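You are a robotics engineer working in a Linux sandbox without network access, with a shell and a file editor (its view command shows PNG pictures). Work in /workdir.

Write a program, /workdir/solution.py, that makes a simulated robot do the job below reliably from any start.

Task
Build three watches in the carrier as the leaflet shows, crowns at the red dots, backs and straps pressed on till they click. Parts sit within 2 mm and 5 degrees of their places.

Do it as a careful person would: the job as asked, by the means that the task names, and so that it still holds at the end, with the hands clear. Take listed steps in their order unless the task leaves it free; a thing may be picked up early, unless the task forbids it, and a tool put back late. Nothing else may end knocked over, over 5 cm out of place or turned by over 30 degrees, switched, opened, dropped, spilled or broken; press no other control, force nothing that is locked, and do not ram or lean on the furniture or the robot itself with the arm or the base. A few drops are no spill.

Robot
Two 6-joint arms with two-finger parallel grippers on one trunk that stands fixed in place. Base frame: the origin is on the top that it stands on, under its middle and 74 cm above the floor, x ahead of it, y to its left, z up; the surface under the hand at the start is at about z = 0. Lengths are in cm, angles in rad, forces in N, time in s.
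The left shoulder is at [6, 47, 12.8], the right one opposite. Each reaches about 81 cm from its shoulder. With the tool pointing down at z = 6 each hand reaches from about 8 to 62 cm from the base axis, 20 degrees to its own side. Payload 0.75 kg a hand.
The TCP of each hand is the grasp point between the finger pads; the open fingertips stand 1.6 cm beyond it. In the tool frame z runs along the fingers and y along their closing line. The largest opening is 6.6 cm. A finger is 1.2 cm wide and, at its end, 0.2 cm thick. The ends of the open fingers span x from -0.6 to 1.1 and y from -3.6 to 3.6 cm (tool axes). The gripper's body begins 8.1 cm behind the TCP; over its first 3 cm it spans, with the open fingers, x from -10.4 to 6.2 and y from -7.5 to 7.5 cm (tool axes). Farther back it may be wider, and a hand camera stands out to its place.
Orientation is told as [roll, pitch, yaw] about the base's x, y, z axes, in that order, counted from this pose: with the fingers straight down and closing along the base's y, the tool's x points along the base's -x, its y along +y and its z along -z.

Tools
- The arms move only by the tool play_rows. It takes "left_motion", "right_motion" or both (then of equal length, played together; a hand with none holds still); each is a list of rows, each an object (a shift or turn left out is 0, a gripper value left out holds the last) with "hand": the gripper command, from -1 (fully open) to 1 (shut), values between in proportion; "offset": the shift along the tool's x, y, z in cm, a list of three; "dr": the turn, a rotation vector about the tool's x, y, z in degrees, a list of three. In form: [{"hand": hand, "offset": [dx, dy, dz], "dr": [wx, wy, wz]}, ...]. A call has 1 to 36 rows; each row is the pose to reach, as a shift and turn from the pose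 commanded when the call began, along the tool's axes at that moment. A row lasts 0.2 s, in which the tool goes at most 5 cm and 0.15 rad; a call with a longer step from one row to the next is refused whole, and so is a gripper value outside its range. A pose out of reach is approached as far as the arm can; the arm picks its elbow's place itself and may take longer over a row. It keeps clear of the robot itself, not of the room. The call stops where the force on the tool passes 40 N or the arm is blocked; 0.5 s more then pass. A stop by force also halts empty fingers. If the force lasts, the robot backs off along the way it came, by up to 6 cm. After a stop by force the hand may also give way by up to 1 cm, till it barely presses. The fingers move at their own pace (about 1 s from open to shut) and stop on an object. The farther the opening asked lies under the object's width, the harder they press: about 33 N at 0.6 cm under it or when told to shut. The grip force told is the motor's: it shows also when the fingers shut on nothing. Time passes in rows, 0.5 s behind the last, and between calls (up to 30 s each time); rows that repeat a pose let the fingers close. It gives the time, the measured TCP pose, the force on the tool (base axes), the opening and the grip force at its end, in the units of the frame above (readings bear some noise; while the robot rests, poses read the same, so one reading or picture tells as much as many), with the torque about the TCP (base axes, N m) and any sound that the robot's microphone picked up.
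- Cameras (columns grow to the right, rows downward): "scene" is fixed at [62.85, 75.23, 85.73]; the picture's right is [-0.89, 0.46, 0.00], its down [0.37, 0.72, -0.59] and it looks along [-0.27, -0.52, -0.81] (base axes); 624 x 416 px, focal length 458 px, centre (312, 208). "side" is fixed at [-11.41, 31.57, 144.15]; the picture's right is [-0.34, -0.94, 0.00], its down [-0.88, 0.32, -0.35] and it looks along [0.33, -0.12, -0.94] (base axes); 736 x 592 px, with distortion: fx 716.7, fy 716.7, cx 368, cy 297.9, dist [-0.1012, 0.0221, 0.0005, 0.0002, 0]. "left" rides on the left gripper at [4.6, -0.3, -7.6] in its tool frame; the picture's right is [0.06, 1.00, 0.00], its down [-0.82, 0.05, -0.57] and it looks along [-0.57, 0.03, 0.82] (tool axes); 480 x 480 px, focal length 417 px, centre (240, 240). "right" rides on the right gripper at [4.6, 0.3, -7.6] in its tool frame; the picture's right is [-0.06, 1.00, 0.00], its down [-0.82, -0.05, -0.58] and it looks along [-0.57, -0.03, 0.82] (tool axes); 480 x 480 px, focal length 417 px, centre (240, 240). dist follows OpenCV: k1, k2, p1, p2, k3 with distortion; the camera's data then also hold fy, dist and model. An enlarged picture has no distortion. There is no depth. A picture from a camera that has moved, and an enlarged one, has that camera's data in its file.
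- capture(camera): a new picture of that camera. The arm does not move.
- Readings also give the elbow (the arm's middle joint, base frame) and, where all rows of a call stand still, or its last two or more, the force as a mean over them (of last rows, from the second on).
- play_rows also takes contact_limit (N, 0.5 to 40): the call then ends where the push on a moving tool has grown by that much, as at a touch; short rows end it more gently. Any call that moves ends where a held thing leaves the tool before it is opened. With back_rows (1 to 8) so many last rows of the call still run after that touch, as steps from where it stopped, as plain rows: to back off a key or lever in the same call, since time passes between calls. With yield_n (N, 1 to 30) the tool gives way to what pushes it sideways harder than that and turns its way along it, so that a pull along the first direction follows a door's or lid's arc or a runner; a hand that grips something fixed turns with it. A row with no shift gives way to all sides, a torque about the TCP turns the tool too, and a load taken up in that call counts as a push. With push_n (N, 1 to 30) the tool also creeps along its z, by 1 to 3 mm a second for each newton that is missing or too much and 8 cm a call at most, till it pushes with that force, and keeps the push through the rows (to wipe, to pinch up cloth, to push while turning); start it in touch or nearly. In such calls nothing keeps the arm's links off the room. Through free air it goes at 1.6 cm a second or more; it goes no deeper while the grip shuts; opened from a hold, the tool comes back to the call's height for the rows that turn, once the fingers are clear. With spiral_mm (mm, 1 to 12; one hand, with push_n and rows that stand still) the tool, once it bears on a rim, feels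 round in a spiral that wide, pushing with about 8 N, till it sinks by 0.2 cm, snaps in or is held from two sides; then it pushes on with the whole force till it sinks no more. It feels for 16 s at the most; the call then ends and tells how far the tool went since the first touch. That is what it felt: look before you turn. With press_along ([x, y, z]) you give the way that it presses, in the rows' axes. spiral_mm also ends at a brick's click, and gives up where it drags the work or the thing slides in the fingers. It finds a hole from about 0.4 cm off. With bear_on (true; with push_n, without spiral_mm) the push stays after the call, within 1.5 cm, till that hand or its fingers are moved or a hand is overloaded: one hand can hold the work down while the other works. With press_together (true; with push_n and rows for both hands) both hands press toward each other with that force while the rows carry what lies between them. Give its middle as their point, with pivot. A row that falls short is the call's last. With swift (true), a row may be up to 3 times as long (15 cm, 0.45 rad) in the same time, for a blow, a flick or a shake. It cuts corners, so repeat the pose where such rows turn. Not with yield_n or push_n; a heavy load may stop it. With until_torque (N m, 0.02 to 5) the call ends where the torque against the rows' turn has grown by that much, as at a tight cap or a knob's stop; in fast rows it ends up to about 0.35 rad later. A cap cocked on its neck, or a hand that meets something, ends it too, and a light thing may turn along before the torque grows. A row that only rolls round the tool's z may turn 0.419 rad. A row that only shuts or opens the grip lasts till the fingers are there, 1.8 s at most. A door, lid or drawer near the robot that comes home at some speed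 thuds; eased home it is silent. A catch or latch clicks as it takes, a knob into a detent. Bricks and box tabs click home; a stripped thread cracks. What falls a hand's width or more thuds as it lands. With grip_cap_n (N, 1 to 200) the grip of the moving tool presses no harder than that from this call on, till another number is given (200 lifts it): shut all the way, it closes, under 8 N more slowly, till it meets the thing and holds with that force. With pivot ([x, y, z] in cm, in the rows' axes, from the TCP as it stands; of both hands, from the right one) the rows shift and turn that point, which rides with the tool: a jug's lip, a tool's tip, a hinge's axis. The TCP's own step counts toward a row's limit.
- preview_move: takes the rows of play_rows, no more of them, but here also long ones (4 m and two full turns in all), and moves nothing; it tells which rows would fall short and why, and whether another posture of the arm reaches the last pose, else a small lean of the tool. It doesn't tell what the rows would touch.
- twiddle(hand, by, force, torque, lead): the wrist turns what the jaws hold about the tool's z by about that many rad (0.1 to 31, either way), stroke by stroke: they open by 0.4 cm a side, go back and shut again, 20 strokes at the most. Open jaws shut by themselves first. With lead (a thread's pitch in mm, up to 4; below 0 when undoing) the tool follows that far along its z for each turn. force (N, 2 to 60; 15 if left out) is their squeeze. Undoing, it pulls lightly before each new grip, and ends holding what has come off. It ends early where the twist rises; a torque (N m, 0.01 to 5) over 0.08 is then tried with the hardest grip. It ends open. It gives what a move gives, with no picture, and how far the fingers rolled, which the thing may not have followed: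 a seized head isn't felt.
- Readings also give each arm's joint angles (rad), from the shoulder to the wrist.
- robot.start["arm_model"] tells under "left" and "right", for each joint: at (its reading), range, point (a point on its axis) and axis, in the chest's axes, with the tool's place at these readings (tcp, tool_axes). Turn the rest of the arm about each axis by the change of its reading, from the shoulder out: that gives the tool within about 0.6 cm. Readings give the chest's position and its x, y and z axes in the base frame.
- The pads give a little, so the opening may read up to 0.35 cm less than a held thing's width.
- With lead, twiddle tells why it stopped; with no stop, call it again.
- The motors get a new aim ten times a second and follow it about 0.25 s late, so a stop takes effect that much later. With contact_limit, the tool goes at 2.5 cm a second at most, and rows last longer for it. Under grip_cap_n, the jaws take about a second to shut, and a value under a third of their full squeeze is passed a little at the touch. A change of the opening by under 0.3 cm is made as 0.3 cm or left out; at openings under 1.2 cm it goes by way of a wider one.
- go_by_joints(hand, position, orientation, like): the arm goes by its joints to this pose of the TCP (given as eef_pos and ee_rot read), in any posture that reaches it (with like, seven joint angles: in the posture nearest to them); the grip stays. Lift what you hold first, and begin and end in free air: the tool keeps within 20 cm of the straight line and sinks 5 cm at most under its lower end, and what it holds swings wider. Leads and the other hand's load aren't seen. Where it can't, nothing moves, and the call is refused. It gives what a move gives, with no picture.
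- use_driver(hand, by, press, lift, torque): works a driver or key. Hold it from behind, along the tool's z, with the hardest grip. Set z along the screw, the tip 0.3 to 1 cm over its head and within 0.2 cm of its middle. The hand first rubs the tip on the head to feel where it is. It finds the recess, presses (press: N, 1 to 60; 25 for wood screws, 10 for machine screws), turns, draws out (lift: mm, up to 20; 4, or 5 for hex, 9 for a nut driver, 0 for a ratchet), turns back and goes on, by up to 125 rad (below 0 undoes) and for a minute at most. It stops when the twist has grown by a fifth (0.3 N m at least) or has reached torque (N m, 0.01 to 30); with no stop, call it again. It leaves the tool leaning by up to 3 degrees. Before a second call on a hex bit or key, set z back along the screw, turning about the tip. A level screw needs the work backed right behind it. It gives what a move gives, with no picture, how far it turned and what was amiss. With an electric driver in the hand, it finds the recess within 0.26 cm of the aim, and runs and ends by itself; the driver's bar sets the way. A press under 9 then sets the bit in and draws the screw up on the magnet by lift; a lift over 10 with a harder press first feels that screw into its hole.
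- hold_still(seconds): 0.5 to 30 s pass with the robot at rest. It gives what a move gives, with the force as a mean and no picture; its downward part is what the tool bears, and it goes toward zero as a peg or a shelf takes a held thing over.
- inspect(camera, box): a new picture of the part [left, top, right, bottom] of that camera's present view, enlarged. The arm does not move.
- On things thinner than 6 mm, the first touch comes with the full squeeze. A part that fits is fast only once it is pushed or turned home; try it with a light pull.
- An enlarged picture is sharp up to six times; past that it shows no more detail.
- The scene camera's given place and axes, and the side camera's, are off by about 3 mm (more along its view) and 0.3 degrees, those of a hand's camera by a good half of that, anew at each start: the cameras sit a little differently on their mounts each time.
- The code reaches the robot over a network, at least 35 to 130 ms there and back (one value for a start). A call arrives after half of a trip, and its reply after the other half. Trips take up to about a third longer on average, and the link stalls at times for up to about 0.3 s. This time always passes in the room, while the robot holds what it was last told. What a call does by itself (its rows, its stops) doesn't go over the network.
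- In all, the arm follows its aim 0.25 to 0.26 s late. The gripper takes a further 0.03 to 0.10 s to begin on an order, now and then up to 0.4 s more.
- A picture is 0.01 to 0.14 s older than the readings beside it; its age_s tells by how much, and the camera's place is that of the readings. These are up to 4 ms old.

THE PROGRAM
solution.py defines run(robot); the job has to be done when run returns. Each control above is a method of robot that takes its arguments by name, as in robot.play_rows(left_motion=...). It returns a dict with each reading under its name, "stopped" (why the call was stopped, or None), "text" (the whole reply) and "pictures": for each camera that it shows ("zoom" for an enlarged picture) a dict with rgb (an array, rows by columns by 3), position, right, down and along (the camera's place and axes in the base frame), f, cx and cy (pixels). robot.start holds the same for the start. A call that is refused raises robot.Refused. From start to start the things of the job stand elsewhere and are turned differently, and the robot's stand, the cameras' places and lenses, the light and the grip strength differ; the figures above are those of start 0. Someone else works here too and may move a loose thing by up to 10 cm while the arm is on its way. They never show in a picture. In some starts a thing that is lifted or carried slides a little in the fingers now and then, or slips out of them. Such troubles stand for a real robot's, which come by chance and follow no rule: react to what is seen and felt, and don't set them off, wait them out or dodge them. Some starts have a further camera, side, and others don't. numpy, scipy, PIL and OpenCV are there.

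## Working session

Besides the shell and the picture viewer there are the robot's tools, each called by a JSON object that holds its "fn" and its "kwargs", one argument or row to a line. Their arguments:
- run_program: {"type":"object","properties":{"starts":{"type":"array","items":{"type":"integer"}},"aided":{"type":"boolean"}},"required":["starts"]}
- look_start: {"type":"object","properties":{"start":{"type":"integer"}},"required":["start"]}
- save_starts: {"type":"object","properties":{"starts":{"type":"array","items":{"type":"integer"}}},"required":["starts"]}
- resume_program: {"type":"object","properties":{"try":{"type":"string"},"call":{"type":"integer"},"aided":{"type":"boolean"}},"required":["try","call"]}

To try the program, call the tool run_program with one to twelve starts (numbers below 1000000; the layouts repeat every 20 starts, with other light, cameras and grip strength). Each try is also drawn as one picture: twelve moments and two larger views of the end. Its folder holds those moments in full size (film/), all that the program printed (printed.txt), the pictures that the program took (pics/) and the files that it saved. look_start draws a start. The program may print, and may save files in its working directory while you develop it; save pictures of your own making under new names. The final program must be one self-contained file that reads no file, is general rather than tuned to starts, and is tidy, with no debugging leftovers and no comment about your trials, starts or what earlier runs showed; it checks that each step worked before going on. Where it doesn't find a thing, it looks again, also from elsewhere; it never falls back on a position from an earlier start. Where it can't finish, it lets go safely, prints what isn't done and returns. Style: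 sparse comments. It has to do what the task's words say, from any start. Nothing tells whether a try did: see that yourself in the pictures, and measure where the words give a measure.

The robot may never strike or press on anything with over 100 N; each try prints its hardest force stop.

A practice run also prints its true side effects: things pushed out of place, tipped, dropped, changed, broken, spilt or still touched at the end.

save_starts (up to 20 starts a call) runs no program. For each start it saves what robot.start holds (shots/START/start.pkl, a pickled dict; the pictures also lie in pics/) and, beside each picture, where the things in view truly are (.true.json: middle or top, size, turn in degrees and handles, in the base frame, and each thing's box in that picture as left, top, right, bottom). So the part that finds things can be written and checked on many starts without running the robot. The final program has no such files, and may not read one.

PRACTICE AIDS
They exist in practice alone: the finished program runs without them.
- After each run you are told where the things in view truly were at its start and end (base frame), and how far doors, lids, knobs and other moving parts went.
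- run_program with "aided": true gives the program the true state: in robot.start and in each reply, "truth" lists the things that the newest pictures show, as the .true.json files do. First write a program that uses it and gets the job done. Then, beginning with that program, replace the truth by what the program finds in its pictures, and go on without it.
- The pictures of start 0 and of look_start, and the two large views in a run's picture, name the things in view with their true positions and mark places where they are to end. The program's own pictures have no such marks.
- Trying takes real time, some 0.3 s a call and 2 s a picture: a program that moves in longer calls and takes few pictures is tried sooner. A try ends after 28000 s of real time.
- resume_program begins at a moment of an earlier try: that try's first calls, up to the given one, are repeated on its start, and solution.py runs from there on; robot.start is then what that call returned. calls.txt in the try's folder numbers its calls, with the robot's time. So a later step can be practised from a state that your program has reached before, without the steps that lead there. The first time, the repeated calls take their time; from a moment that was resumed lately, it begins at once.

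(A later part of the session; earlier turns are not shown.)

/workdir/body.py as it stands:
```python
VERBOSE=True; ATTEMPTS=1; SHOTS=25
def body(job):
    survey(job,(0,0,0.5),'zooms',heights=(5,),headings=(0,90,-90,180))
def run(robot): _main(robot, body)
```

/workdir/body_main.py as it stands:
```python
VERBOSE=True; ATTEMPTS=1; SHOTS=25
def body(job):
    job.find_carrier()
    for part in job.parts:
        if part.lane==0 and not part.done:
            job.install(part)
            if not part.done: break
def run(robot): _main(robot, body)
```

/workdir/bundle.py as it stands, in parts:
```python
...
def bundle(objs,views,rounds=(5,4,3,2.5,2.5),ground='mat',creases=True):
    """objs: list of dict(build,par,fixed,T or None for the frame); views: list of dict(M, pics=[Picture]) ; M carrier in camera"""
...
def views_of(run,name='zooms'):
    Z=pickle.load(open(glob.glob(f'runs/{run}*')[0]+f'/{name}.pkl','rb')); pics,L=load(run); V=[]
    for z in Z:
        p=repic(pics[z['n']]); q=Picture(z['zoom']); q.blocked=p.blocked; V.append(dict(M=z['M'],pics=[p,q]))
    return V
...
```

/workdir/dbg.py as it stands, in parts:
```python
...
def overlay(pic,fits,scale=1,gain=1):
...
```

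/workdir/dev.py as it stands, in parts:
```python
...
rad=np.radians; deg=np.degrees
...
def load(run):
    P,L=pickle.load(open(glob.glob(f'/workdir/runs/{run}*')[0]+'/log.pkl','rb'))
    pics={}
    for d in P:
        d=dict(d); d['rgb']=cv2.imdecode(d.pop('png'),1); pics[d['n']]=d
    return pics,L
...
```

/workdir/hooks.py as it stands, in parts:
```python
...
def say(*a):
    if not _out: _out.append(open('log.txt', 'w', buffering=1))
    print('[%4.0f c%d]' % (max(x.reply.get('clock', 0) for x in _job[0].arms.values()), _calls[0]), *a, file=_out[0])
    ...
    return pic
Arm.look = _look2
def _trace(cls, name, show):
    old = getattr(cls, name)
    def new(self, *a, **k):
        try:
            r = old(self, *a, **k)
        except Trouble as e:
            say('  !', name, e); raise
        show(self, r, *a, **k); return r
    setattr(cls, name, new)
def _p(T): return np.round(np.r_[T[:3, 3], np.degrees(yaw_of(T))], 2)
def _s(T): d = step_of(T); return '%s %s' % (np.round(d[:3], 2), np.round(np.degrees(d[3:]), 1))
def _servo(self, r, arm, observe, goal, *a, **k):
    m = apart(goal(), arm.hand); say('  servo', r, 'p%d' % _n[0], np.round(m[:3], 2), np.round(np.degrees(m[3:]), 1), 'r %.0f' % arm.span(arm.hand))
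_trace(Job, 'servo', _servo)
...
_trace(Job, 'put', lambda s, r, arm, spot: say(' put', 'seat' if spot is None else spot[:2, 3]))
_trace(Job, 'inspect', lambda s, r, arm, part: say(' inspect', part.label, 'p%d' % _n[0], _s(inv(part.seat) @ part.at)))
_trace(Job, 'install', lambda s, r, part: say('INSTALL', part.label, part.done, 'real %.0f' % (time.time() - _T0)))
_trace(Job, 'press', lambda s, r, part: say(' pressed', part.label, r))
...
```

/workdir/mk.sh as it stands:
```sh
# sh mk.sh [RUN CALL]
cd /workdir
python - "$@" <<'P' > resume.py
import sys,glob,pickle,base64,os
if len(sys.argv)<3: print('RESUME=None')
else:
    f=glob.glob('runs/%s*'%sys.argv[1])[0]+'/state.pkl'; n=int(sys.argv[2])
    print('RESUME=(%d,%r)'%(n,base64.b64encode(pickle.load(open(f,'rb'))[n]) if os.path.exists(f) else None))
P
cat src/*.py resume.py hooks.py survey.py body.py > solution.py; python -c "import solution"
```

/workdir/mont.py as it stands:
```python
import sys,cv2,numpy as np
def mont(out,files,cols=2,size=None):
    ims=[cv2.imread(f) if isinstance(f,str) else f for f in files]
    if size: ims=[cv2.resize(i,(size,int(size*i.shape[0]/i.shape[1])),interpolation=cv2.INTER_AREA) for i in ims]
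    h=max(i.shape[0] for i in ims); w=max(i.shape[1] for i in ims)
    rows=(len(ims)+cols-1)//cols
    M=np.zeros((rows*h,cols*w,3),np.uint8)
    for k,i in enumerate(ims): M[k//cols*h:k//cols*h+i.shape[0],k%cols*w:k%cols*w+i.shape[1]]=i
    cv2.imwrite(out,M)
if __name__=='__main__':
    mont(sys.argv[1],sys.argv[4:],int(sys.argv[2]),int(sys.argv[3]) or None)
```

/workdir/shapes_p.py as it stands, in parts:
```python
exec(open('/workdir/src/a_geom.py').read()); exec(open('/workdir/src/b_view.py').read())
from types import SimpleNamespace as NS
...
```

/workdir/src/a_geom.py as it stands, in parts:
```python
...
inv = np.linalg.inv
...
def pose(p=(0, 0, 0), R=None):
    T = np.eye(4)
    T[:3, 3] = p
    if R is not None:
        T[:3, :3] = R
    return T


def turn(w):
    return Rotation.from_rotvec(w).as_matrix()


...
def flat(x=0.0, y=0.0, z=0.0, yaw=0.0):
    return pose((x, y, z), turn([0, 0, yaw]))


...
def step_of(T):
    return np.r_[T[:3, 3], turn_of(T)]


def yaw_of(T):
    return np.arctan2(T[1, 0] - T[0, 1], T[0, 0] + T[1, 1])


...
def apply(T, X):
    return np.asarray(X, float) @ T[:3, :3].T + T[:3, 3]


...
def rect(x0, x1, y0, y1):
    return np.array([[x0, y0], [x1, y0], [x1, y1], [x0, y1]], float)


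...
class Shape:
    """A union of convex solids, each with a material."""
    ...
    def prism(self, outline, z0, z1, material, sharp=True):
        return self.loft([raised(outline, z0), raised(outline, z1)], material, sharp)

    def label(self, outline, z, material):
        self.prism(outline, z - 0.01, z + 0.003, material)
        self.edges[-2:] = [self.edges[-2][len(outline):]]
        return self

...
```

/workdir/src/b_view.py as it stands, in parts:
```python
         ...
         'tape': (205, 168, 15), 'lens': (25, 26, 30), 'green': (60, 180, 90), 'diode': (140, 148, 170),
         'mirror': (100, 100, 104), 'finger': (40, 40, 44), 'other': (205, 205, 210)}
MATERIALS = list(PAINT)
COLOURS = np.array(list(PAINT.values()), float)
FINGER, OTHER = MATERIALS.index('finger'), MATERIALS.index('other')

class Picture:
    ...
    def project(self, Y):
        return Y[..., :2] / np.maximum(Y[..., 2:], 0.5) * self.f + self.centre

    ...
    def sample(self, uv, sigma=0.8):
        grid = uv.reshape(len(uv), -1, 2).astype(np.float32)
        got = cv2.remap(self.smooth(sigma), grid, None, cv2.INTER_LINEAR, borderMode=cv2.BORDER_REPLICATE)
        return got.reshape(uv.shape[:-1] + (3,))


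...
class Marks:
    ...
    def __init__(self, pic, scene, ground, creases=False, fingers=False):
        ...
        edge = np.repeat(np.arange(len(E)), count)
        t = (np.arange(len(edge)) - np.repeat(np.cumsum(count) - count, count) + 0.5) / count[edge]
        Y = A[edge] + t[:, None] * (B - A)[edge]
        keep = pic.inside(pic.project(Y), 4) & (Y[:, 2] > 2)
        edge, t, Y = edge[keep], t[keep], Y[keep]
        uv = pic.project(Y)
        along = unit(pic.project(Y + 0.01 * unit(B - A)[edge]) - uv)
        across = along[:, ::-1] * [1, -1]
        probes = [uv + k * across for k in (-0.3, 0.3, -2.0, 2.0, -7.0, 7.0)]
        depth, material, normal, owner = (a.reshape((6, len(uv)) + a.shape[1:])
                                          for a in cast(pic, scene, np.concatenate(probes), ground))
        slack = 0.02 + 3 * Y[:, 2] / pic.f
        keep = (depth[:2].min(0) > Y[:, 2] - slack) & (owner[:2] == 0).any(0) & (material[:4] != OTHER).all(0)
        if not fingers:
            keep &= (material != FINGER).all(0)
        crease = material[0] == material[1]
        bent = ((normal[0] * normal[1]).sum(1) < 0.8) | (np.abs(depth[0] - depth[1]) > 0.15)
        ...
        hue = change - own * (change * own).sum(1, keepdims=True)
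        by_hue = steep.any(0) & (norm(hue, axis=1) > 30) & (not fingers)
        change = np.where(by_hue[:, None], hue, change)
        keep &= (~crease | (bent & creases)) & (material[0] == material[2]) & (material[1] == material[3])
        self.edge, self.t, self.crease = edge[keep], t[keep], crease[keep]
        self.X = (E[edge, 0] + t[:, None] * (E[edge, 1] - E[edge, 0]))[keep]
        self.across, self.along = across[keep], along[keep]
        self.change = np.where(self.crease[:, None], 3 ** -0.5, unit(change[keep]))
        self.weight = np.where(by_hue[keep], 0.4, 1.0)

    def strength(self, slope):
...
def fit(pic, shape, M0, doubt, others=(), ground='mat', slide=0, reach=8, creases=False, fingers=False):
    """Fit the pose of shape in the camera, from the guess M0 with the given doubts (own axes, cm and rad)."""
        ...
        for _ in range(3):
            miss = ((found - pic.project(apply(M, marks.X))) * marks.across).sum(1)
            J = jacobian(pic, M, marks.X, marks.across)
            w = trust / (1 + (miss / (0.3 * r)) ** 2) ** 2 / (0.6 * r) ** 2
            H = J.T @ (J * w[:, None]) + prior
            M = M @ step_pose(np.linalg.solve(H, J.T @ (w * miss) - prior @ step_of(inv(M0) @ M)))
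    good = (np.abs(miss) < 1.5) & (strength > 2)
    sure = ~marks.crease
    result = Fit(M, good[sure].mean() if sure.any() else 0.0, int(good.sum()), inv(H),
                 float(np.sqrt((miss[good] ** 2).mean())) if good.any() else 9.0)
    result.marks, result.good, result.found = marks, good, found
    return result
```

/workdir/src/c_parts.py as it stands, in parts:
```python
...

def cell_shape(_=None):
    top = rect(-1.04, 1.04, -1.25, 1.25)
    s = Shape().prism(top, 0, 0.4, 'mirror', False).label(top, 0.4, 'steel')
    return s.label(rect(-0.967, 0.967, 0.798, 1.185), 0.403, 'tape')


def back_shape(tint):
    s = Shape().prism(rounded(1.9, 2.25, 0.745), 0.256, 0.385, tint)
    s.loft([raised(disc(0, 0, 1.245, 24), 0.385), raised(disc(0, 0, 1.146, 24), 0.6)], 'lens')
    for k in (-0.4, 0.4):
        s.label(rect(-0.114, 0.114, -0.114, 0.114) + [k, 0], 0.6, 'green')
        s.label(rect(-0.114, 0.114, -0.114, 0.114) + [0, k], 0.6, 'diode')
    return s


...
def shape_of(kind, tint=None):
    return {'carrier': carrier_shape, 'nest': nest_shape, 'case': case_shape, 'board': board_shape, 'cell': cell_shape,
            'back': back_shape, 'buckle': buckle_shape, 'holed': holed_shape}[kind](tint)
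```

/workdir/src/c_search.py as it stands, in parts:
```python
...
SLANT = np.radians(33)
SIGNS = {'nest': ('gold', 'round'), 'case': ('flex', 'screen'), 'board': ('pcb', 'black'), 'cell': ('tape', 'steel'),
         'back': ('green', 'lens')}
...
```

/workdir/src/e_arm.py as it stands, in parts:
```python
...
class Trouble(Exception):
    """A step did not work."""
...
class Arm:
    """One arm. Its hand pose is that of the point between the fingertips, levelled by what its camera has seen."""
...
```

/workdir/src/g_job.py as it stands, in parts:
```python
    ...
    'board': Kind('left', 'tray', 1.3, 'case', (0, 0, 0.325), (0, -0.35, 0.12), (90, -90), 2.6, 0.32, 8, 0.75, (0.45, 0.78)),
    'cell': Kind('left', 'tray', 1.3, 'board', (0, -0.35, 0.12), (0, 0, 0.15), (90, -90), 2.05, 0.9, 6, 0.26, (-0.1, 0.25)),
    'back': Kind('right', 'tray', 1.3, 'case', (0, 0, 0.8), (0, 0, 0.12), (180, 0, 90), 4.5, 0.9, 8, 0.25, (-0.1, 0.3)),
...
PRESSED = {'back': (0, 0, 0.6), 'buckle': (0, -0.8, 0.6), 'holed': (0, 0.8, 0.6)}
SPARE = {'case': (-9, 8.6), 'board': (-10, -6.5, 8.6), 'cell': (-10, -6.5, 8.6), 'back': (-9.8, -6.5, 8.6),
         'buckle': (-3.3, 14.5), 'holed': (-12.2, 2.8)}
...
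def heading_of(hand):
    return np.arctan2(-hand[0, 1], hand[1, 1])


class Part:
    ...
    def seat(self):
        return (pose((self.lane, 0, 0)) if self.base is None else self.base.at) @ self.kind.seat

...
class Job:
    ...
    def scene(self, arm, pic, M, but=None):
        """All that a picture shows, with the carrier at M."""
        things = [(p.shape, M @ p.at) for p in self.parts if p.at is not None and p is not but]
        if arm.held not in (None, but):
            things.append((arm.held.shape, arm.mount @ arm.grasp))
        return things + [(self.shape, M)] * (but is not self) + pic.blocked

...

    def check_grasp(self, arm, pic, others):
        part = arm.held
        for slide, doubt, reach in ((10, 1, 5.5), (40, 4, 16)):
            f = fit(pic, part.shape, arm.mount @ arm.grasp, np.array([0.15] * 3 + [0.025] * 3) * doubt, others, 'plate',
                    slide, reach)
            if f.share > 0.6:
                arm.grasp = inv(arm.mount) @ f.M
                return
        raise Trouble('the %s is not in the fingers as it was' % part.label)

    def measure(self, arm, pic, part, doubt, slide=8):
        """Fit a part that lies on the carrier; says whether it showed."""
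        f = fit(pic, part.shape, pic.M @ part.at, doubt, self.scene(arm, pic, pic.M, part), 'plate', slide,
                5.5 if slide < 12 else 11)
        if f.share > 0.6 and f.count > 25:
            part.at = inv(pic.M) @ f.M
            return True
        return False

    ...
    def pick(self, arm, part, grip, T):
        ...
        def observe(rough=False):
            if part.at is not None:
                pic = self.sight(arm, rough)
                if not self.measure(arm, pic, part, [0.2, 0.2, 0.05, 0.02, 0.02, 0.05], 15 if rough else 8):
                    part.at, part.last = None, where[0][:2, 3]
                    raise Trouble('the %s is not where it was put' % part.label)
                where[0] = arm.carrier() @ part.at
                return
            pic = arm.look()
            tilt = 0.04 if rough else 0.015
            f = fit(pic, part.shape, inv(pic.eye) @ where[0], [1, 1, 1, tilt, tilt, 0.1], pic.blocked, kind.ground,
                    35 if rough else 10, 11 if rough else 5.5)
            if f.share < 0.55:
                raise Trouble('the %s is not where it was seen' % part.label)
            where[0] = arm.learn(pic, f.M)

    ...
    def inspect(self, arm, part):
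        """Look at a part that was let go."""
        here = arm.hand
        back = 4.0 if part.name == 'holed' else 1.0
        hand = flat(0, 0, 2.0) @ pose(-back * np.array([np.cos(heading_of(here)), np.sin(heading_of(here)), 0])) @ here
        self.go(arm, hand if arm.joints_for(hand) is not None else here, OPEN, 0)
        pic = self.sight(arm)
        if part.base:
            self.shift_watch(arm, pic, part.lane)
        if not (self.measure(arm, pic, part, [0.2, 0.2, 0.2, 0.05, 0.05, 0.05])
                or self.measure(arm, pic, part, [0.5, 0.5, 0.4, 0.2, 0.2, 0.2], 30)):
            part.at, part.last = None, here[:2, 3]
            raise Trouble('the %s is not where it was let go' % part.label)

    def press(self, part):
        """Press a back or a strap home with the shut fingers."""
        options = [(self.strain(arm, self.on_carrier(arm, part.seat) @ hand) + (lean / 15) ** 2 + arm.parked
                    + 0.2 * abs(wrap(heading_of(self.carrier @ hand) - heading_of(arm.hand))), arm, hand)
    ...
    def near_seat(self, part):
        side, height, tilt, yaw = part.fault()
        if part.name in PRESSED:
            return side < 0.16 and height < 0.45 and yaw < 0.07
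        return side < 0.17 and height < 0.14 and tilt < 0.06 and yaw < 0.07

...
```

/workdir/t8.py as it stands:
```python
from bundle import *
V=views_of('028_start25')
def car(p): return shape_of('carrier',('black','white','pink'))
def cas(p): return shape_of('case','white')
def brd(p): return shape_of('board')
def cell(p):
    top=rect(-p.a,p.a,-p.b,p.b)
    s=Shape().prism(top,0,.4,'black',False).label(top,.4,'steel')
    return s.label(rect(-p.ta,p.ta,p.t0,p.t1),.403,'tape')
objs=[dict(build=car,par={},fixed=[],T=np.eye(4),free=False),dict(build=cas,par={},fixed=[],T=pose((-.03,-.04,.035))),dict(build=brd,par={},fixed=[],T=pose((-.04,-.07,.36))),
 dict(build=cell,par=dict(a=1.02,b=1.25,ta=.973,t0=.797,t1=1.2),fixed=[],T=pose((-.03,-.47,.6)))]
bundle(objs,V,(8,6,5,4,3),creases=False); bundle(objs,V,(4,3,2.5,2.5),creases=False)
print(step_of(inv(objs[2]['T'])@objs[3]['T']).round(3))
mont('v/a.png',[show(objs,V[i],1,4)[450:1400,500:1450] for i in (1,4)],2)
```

View /workdir/v/a.png

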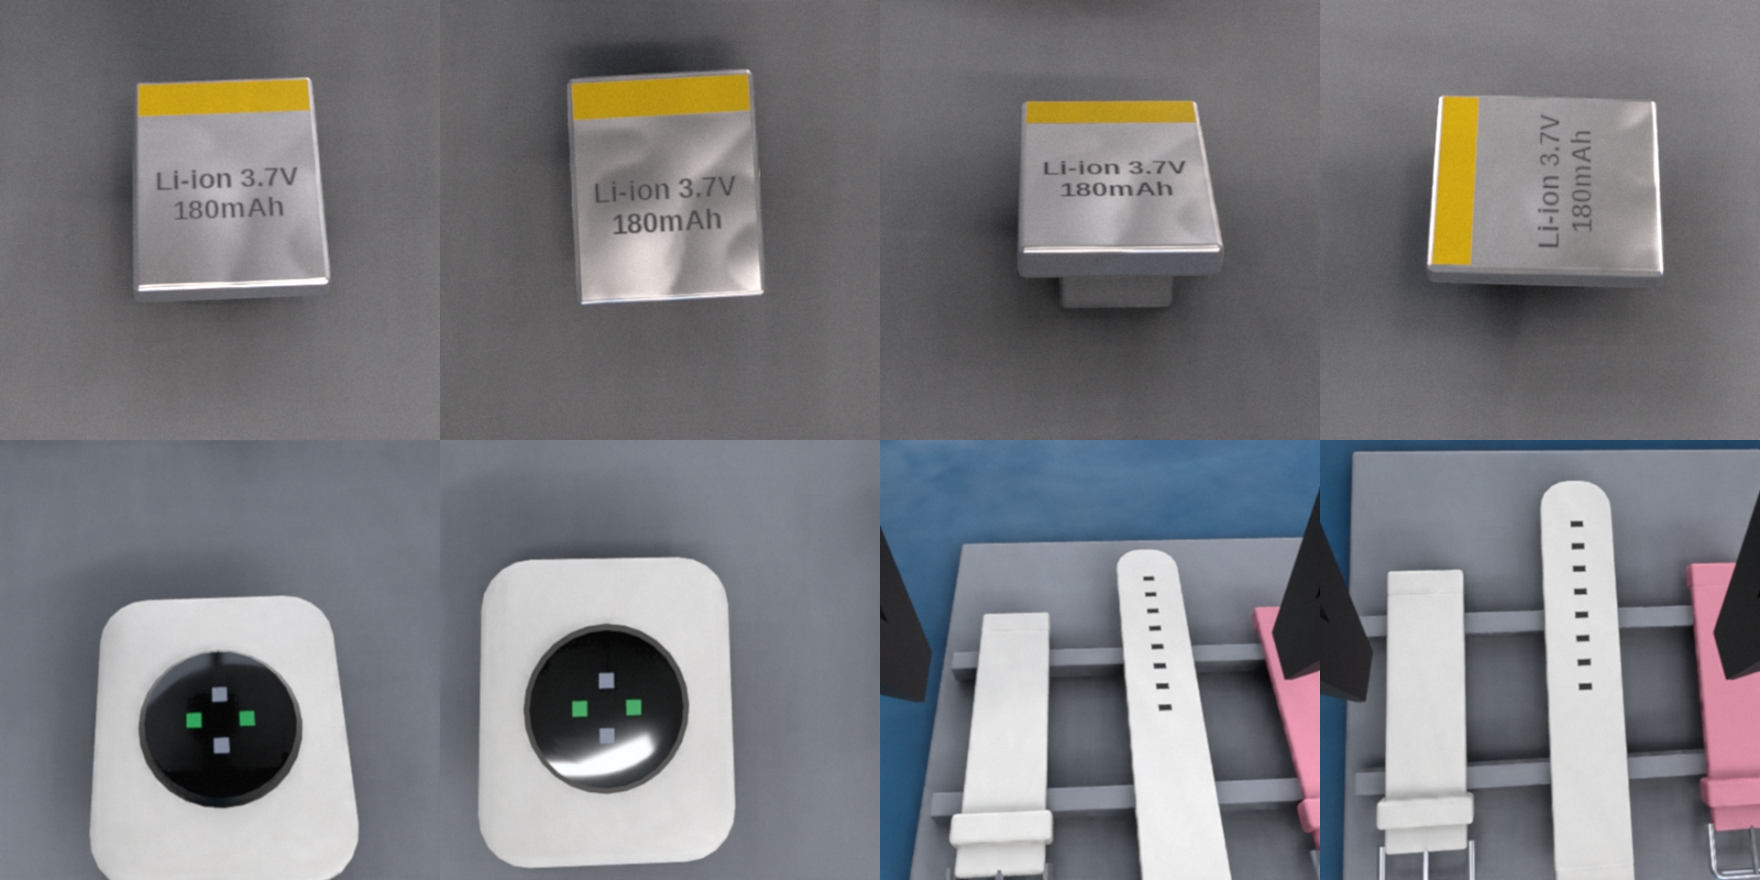

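```bash
cd /workdir && python - <<'E'
s=open('src/c_parts.py').read()
old=s[s.index("def cell_shape"):s.index("def back_shape")]
s=s.replace(old,'''def cell_shape(_=None):
    top = rect(-1.05, 1.05, -1.255, 1.255)
    s = Shape().prism(top, 0.03, 0.34, 'mirror', False).label(top, 0.34, 'foil')
    return s.label(rect(-0.967, 0.967, 0.798, 1.185), 0.4, 'tape')


''')
open('src/c_parts.py','w').write(s)
s=open('src/c_search.py').read()
s=s.replace("('tape', 'steel')","('tape', 'foil')")
open('src/c_search.py','w').write(s)
s=open('src/b_view.py').read()
s=s.replace("'mirror': (100, 100, 104), 'finger'","'foil': (185, 183, 186), 'mirror': (100, 100, 104), 'finger'")
s=s.replace("""FINGER, OTHER = MATERIALS.index('finger'), MATERIALS.index('other')""","""TAPE, FOIL, MIRROR, FINGER, OTHER = map(MATERIALS.index, ('tape', 'foil', 'mirror', 'finger', 'other'))""")
s=s.replace("""        probes = [uv + k * across for k in (-0.3, 0.3, -2.0, 2.0, -7.0, 7.0)]""","""        wide = 4 + pic.f / 140
        probes = [uv + k * across for k in (-0.3, 0.3, -2.0, 2.0, -wide, wide)]""")
s=s.replace("""        self.weight = np.where(by_hue[keep], 0.4, 1.0)
""","""        shiny = np.isin(material[2:4], (FOIL, MIRROR)).any(0) & (material[2:4] != TAPE).all(0)
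        self.weight = np.where(shiny, 0.1, np.where(by_hue, 0.4, 1.0))[keep]
""")
s=s.replace("good[sure].mean() if sure.any() else 0.0","np.average(good[sure], weights=marks.weight[sure]) if sure.any() else 0.0")
open('src/b_view.py','w').write(s)
s=open('src/e_arm.py').read()
s+='''
    def enlarge(self, pic, at, size):
        """An enlarged picture, size cm wide, round the point at of pic's camera."""
        half = int(np.clip(size / 2 * pic.f / at[2], 42, 200))
        u, v = np.clip(np.round(pic.project(at)), half, pic.size - half).astype(int).tolist()
        reply = self.robot.inspect(camera=self.side, box=[u - half, v - half, u + half, v + half])
        zoom = Picture(reply['pictures']['zoom'])
        zoom.eye, zoom.blocked = pic.eye, pic.blocked
        return zoom
'''
open('src/e_arm.py','w').write(s)
E
cat > t10.py <<'E'
from dev import *
L5=pickle.load(open('runs/005_start0/log.pkl','rb'));L6=pickle.load(open('runs/006_start0/log.pkl','rb'))
G=lambda L,*t:[Picture(l['pic']) for l in L if l['tag'] in t]
for name,tint,L,tag,T,ground in [('cell',None,L6,'cell',flat(42.3,44.3,1.3,rad(-85)),'tray'),('board',None,L6,'board',flat(49.9,45,1.3,rad(-85)),'tray'),('case','pink',L5,'case',flat(30.7,43.7,0,rad(101)),'mat'),('back','white',L5,'back',flat(24.6,-12,1.3,rad(-111)),'tray')]:
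    sh=shape_of(name,tint); ims=[]
    for p,q in zip(G(L,tag+'_full'),G(L,tag)):
        f=fit(q,sh,inv(q.told)@T,[2,2,1,.08,.08,.08],ground=ground,slide=q.f*0.12,reach=16)
        f=fit(q,sh,f.M,[2,2,1,.08,.08,.08],ground=ground,reach=11)
        g=fit(p,sh,f.M,[1,1,1,.015,.015,.1],ground=ground,reach=5.5)
        d=step_of(inv(f.M)@g.M); W=q.told@f.M
        print(name,'%.2f %.2f'%(f.share,f.error),W[:3,3].round(2),deg(np.arcsin(W[:2,2])).round(1),'low-res',d[:3].round(2),deg(d[3:]).round(1),'%.2f'%g.share)
        ims.append(overlay(q,[f])[::-1,::-1])
    mont(f'v/{name}.png',ims[:6],6,320)
mont('v/a.png',[f'v/{n}.png' for n in('cell','board','case','back')],1)
E
python t10.py
```

```text
cell 0.89 0.39 [42.64 44.22  1.45] [2.6 2.1] low-res [ 0.01  0.14 -0.25] [0.  0.1 0.4] 0.95
cell 0.96 0.46 [42.66 44.19  1.38] [-1.8  6.8] low-res [-0.07 -0.02 -0.48] [-0.  0.  0.] 1.00
cell 0.90 0.47 [42.7  44.15  1.49] [-0.4  0.9] low-res [ 0.01 -0.04  0.01] [0.1 0.1 0.1] 1.00
cell 0.88 0.57 [42.22 44.13  1.66] [-2.1  2.5] low-res [ 0.38  0.02 -0.83] [-0.  -0.   0.2] 0.96
cell 0.70 0.54 [42.1  44.53  1.62] [ 0.2 -0.9] low-res [ 0.27  0.01 -0.26] [-0.  -0.   0.5] 0.76
cell 0.97 0.42 [42.7  44.62  1.22] [-0.6 -0.6] low-res [ 0.06 -0.06  0.12] [ 0. -0.  0.] 1.00
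board 0.96 0.64 [50.23 44.91  1.4 ] [ 0.2 -0.1] low-res [-0.    0.01 -0.02] [ 0.1  0.  -0.1] 0.97
board 0.93 0.62 [50.28 44.91  1.23] [-1.3  0.1] low-res [ 0.    0.01 -0.05] [ 0.   0.  -0.2] 0.90
board 0.88 0.57 [50.12 44.9   1.61] [-0.9  0.2] low-res [-0.    0.07 -0.05] [ 0.  -0.1 -0.3] 0.97
board 0.88 0.62 [49.83 44.7   1.47] [-0.8 -1.1] low-res [ 0.01  0.01 -0.02] [-0.1  0.  -0.1] 0.87
board 0.82 0.60 [49.77 44.84  1.53] [-0.4 -1. ] low-res [ 0.02  0.01 -0.03] [0.1 0.1 0.2] 0.84
board 0.96 0.58 [50.2  45.26  1.4 ] [-0.8 -0.2] low-res [-0.03  0.01 -0.05] [ 0.  -0.1  0. ] 0.95
case 0.93 0.36 [31.03 43.66  0.02] [-0.3  0.2] low-res [ 0. -0. -0.] [ 0.  -0.1 -0. ] 0.94
case 0.85 0.38 [30.99 43.7  -0.18] [-0.5 -0.6] low-res [-0.    0.    0.02] [-0.1  0.   0. ] 0.81
case 0.87 0.43 [30.93 43.59  0.19] [-0.2  0.5] low-res [-0.    0.01  0.  ] [-0.1 -0.1  0.1] 0.87
case 0.88 0.40 [30.6  43.38  0.01] [-0.3  0.7] low-res [0.01 0.   0.03] [-0.  -0.1  0. ] 0.85
case 0.95 0.38 [30.51 43.46  0.1 ] [ 0.4 -0.2] low-res [ 0.   -0.    0.01] [ 0.  -0.  -0.1] 0.95
case 0.99 0.36 [30.99 43.96  0.03] [-0.4 -0.2] low-res [-0.01  0.02  0.01] [0.2 0.1 0. ] 0.98
case 0.71 0.45 [30.33 43.96 -0.  ] [-0.1 -0.2] low-res [-0.01  0.    0.01] [-0.  -0.1 -0. ] 0.80
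back 0.98 0.39 [ 23.61 -11.57   1.18] [ 4.2 -3.2] low-res [ 0.   -0.02  0.03] [ 0.3  0.1 -0. ] 1.00
back 1.00 0.39 [ 24.3  -10.96   1.93] [ 2.1 -4.1] low-res [0.   0.   0.02] [-0.  -0.1  0. ] 1.00
back 0.80 0.32 [ 23.42 -12.53   0.38] [ 4.4 -1.2] low-res [-0.   -0.02  0.02] [ 0. -0.  0.] 0.87
back 0.99 0.48 [ 23.6  -11.58   1.24] [ 4.  -2.1] low-res [ 0.01 -0.    0.01] [ 0.3  0.1 -0.1] 1.00
back 0.84 0.42 [ 24.28 -12.15   1.11] [ 2.7 -1.8] low-res [ 0.01 -0.    0.01] [ 0.1 -0.1  0.1] 0.90
back 0.94 0.48 [ 23.64 -11.56   1.27] [ 3.  -2.3] low-res [0.01 0.01 0.02] [-0.1 -0.   0. ] 0.96
```

View /workdir/v/a.png

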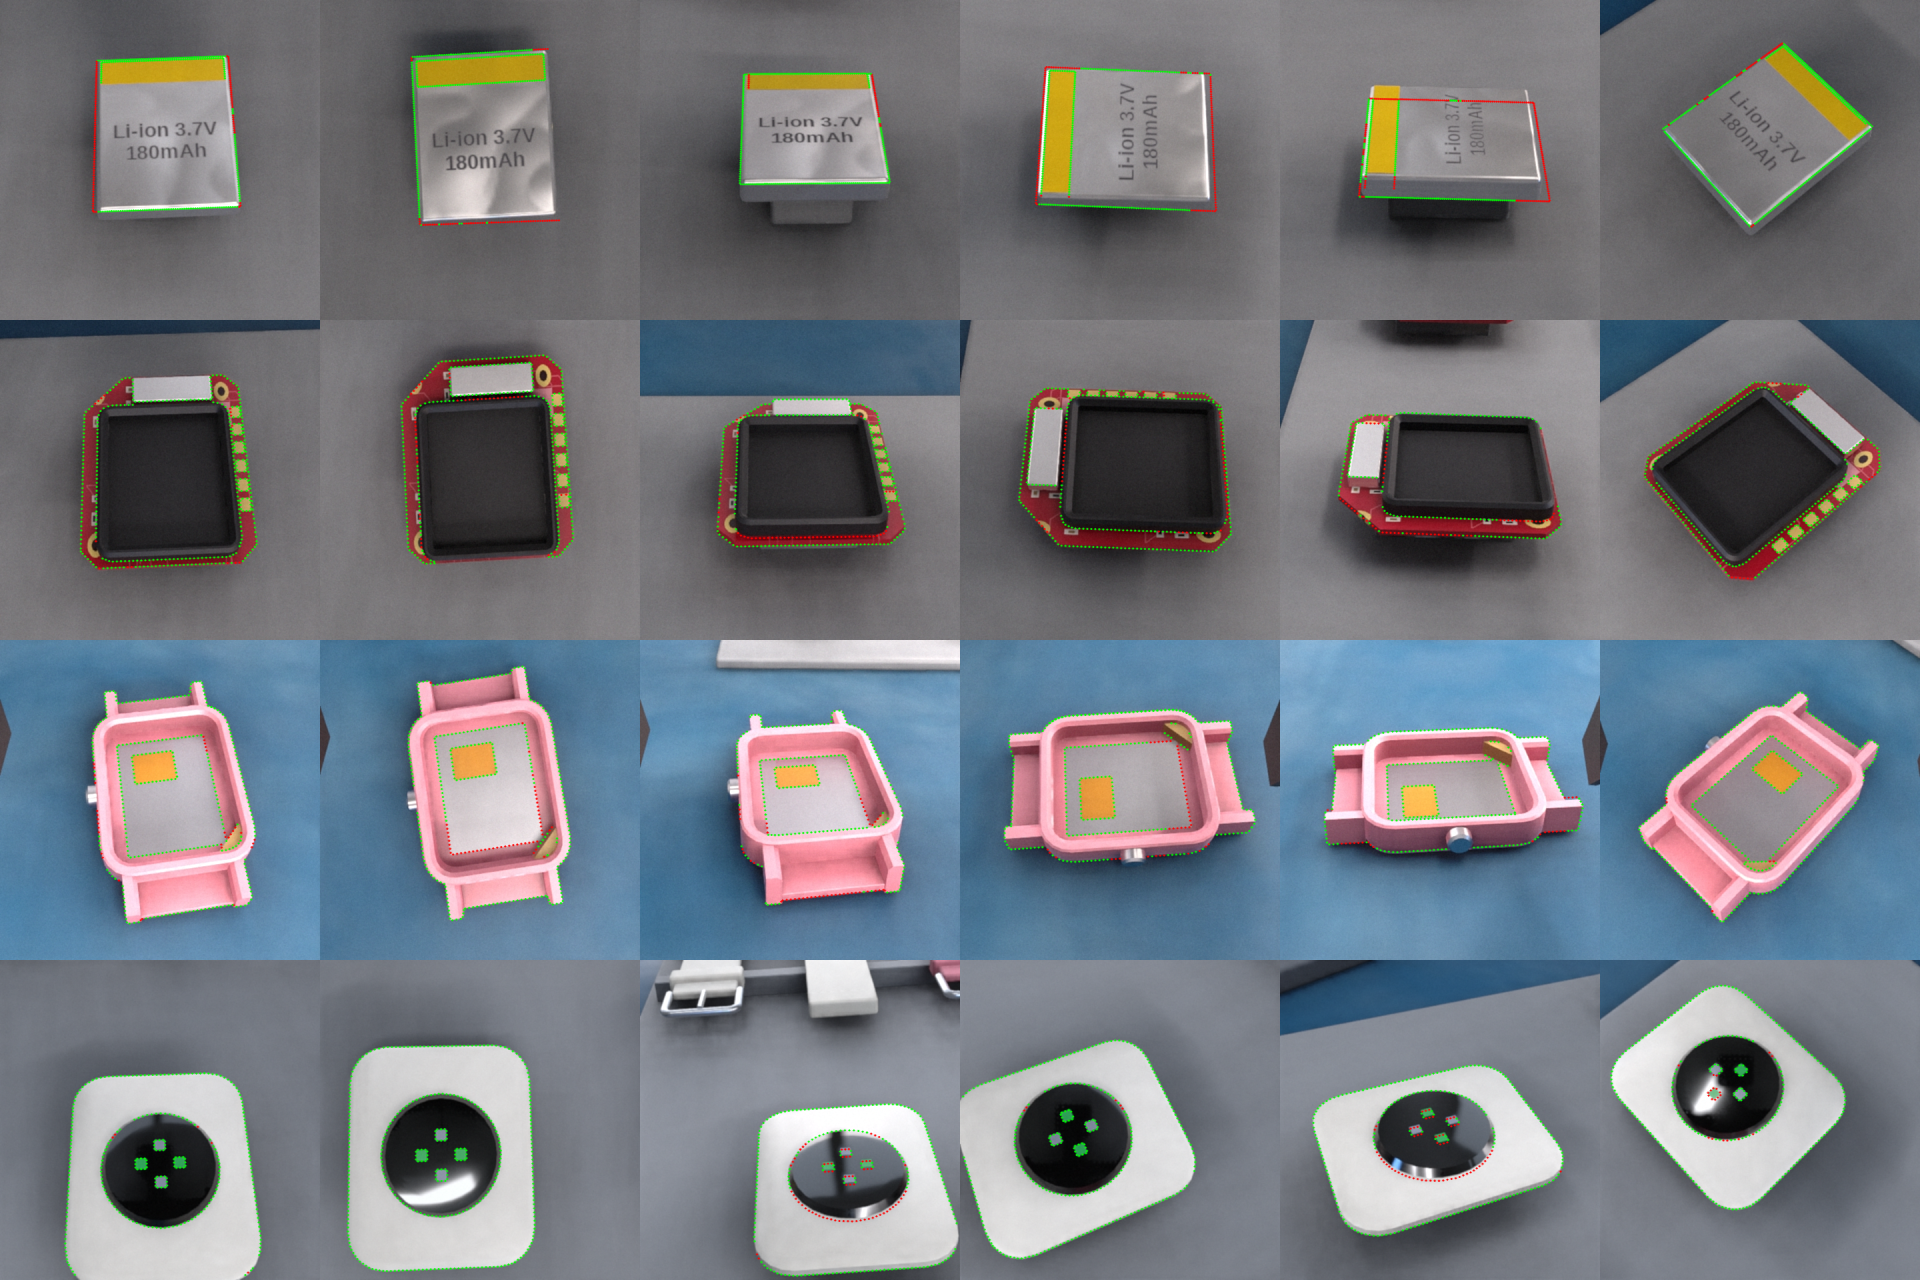

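```bash
cd /workdir && cat >> t8.py <<'E'
S=400; xs=(np.arange(int(2.4*S))+.5)/S-1.2; ys=1.4-(np.arange(int(2.8*S))+.5)/S
g=np.stack(np.meshgrid(xs,ys),-1); X=np.concatenate([g,np.full(g.shape[:2]+(1,),.4)],-1)
R=[v['pics'][1].sample(v['pics'][1].project(apply(v['M']@objs[3]['T'],X)),0.3) for v in V]
im=np.mean(R,0); im=np.clip((im-60)*1.6,0,255).astype(np.uint8)[...,::-1].copy()
for k in range(-12,13):
    x=int((k/10+1.2)*S); cv2.line(im,(x,0),(x,12 if k%5 else 1120),(0,0,255),1)
for k in range(-14,15):
    y=int((1.4-k/10)*S); cv2.line(im,(0,y),(12 if k%5 else 960,y),(0,0,255),1)
cv2.imwrite('v/a.png',im)
E
python t8.py | tail -2
```

```text
cell [-0.014 -0.476  0.547] [-4.58 -0.53 -0.01] a=1.048 b=1.251 ta=0.967 t0=0.799 t1=1.181
[-0.027 -0.444  0.19  -0.083 -0.016 -0.006]
```

View /workdir/v/a.png

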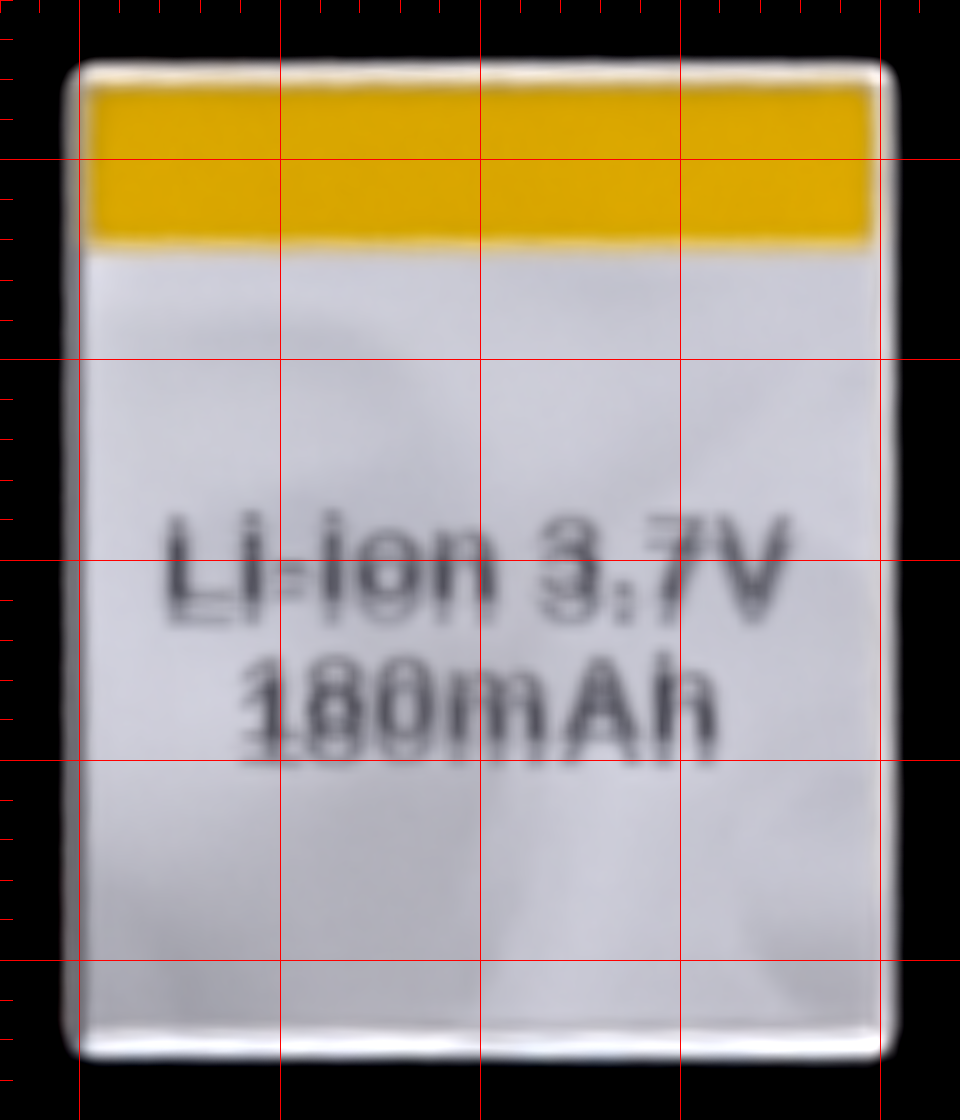

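```bash
cd /workdir && sed -i "s/'foil': (185, 183, 186), /'foil': (185, 183, 186), 'ink': (110, 110, 114), /" src/b_view.py && cat > t8.py <<'E'
from bundle import *
V=views_of('028_start25')
def car(p): return shape_of('carrier',('black','white','pink'))
def cas(p): return shape_of('case','white')
def brd(p): return shape_of('board')
def cell(p):
    top=rect(-p.a,p.a,-p.b,p.b)
    s=Shape().prism(top,0.03,p.z,'mirror',False).label(top,p.z,'foil')
    s.label(rect(-p.ta,p.ta,p.t0,p.t1),.4,'tape')
    return s
objs=[dict(build=car,par={},fixed=[],T=np.eye(4),free=False),dict(build=cas,par={},fixed=[],T=pose((-.012,-.04,.04))),dict(build=brd,par={},fixed=[],T=pose((.01,-.03,.36))),
 dict(build=cell,par=dict(a=1.04,b=1.25,ta=.973,t0=.797,t1=1.2,z=.36),fixed=[],T=pose((-.014,-.476,.587),turn([-.08,-.01,0])))]
bundle(objs,V,(4,3,2.5,2.5),creases=False)
S=400; xs=(np.arange(int(2.4*S))+.5)/S-1.2; ys=.4-(np.arange(int(1.2*S))+.5)/S
g=np.stack(np.meshgrid(xs,ys),-1); X=np.concatenate([g,np.full(g.shape[:2]+(1,),.4)],-1)
R=[v['pics'][1].sample(v['pics'][1].project(apply(v['M']@objs[3]['T'],X)),0.3) for v in V]
im=np.mean(R,0); 
for y0,y1 in((-.1,-.0),(-.45,-.36)):
    pr=im[int((.4-y1)*S):int((.4-y0)*S)].mean((0,2)); pr=cv2.GaussianBlur(pr[None],(0,0),3)[0]
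    print([(round(xs[i],3),int(pr[i])) for i in range(1,len(pr)-1) if pr[i]<pr[i-1] and pr[i]<=pr[i+1] and abs(xs[i])<.9 and pr[i]<165])
im=np.clip((im-60)*1.6,0,255).astype(np.uint8)[...,::-1].copy()
for k in range(-12,13):
    x=int((k/10+1.2)*S); cv2.line(im,(x,0),(x,12 if k%5 else 1120),(0,0,255),1)
for k in range(-14,15):
    y=int((.4-k/10)*S); cv2.line(im,(0,y),(12 if k%5 else 960,y),(0,0,255),1)
cv2.imwrite('v/a.png',im)
E
python t8.py
```

```text
{(0, False): (0.27, 0.91), (1, False): (0.22, 0.94), (2, False): (0.34, 0.92), (3, False): (0.28, 0.97), (0, True): (0.2, 0.98), (1, True): (0.17, 0.97), (2, True): (0.27, 0.9), (3, True): (0.15, 1.0)}
car [0. 0. 0.] [0. 0. 0.] 
cas [-0.012 -0.041  0.039] [-0.03  0.01 -0.01] 
brd [ 0.01  -0.031  0.359] [0.18 0.43 0.29] 
cell [-0.015 -0.478  0.589] [-5.19 -0.51 -0.03] a=1.048 b=1.251 ta=0.965 t0=0.789 t1=1.183 z=0.351
[(np.float64(-0.754), 109), (np.float64(-0.566), 109), (np.float64(-0.469), 154), (np.float64(-0.366), 112), (np.float64(-0.284), 114), (np.float64(-0.171), 115), (np.float64(-0.091), 110), (np.float64(0.014), 111), (np.float64(0.179), 162), (np.float64(0.271), 121), (np.float64(0.486), 122), (np.float64(0.649), 126), (np.float64(0.714), 126)]
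[(np.float64(-0.516), 113), (np.float64(-0.406), 119), (np.float64(-0.314), 118), (np.float64(-0.234), 115), (np.float64(-0.136), 117), (np.float64(-0.054), 114), (np.float64(0.044), 113), (np.float64(0.139), 112), (np.float64(0.251), 118), (np.float64(0.354), 119), (np.float64(0.459), 110), (np.float64(0.564), 110)]
```

View /workdir/v/a.png

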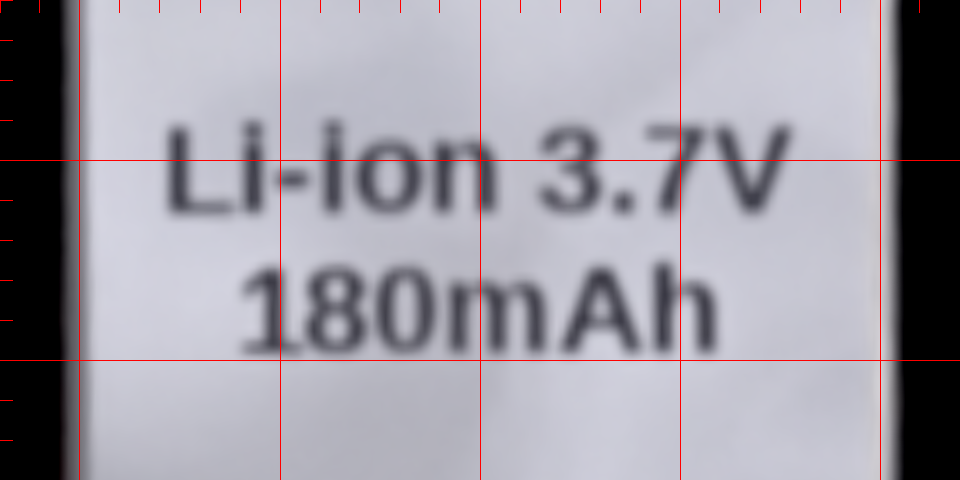

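```bash
cd /workdir && sed -i "s/'ink': (110, 110, 114), //" src/b_view.py && python - <<'E'
s=open('src/b_view.py').read()
s=s.replace("self.weight = np.where(shiny, 0.1, np.where(by_hue, 0.4, 1.0))[keep]","self.weight = np.where(shiny & (pic.f > 600), 0.15, np.where(by_hue, 0.4, 1.0))[keep]")
open('src/b_view.py','w').write(s)
s=open('src/c_parts.py').read()
s=s.replace("rect(-1.05, 1.05, -1.255, 1.255)","rect(-1.045, 1.045, -1.251, 1.251)").replace("0.03, 0.34, 'mirror', False).label(top, 0.34, 'foil')","0.03, 0.35, 'mirror', False).label(top, 0.35, 'foil')").replace("rect(-0.967, 0.967, 0.798, 1.185)","rect(-0.966, 0.966, 0.79, 1.184)")
open('src/c_parts.py','w').write(s)
s=open('src/g_job.py').read()
s=s.replace("""    def check_grasp(self, arm, pic, others):
        part = arm.held
        for slide, doubt, reach in ((10, 1, 5.5), (40, 4, 16)):
            f = fit(pic, part.shape, arm.mount @ arm.grasp, np.array([0.15] * 3 + [0.025] * 3) * doubt, others, 'plate',
                    slide, reach)
""","""    def locate(self, arm, pic, part, M, doubt, others, ground, slide):
        \"\"\"Fit a part that is expected at M in the picture, or within slide px of that.\"\"\"
        reach = 5.5 if slide < 12 else 11
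        if part.name in ENLARGED:
            middle, size = ENLARGED[part.name]
            at = apply(M, middle)
            zoom = arm.enlarge(pic, at, size + 2 * slide * at[2] / pic.f)
            pic, slide, reach = zoom, slide * zoom.f / pic.f, 1.5 * reach
        return fit(pic, part.shape, M, doubt, others, ground, slide, reach)

    def check_grasp(self, arm, pic, others):
        part = arm.held
        for slide, doubt in ((10, 1), (40, 4)):
            f = self.locate(arm, pic, part, arm.mount @ arm.grasp, np.array([0.15] * 3 + [0.025] * 3) * doubt, others,
                            'plate', slide)
""")
s=s.replace("""        f = fit(pic, part.shape, pic.M @ part.at, doubt, self.scene(arm, pic, pic.M, part), 'plate', slide,
                5.5 if slide < 12 else 11)
""","""        f = self.locate(arm, pic, part, pic.M @ part.at, doubt, self.scene(arm, pic, pic.M, part), 'plate', slide)
""")
s=s.replace("""            f = fit(pic, part.shape, inv(pic.eye) @ where[0], [1, 1, 1, tilt, tilt, 0.1], pic.blocked, kind.ground,
                    35 if rough else 10, 11 if rough else 5.5)
""","""            f = self.locate(arm, pic, part, inv(pic.eye) @ where[0], [1, 1, 1, tilt, tilt, 0.1], pic.blocked,
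                            kind.ground, 35 if rough else 10)
""")
s=s.replace("SPARE = {","ENLARGED = {'cell': ((0, 0, 0.4), 3.2)}\nSPARE = {")
s=s.replace("(0, -0.35, 0.12), (0, 0, 0.15), (90, -90), 2.05, 0.9, 6, 0.26, (-0.1, 0.25))","(0, -0.35, 0.12), (0, 0, 0.17), (90, -90), 2.1, 0.9, 6, 0.3, (-0.1, 0.24))")
s=s.replace("""            raise Trouble('the %s is not where it was let go' % part.label)
""","""            raise Trouble('the %s is not where it was let go' % part.label)
        if self.near_seat(part) and part.name not in PRESSED:
            part.at = flat(*part.at[:2, 3], part.seat[2, 3], yaw_of(part.at))
            self.measure(arm, pic, part, [0.2, 0.2, 0.005, 0.002, 0.002, 0.05])
""")
open('src/g_job.py','w').write(s)
s=open('hooks.py').read()
s=s.replace("""Arm.look = _look2
""","""Arm.look = _look2
_enlarge = Arm.enlarge
def _enlarge2(self, pic, at, size):
    z = _enlarge(self, pic, at, size); _n[0] += 1; z.n = _n[0]; z.opening = self.opening
    _PICS.append(dict(n=z.n, side=self.side, png=cv2.imencode('.png', z.rgb.astype(np.uint8))[1], f=z.f, centre=z.centre, size=z.size, told=z.told, eye=z.eye, mount=self.mount, opening=self.opening))
    return z
Arm.enlarge = _enlarge2
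_near = Job.near_seat
def _near2(self, part):
    r = _near(self, part)
    if sys._getframe(1).f_code.co_name == 'inspect': say(' seen', _s(inv(part.seat) @ part.at), r)
    return r
Job.near_seat = _near2
""")
s=s.replace("_trace(Job, 'inspect', lambda s, r, arm, part: say(' inspect', part.label, 'p%d' % _n[0], _s(inv(part.seat) @ part.at)))\n","")
s=s.replace("say(' seen', ","say(' seen p%d' % _n[0], ")
s=s.replace("def _p(T): return np.round(np.r_[T[:3, 3], np.degrees(yaw_of(T))], 2)","def _p(T): return np.round(np.r_[T[:3, 3], np.degrees(yaw_of(T) if T[2, 2] > 0 else heading_of(T))], 2)")
open('hooks.py','w').write(s)
E
cp body_main.py body.py; sh mk.sh 027_start25 67; cat > lg.sh <<'E'
for r in "$@"; do echo == $r; grep -v 'fit p' runs/$r*/log.txt | cut -c1-200; done
E
```

```text
(no output)
```

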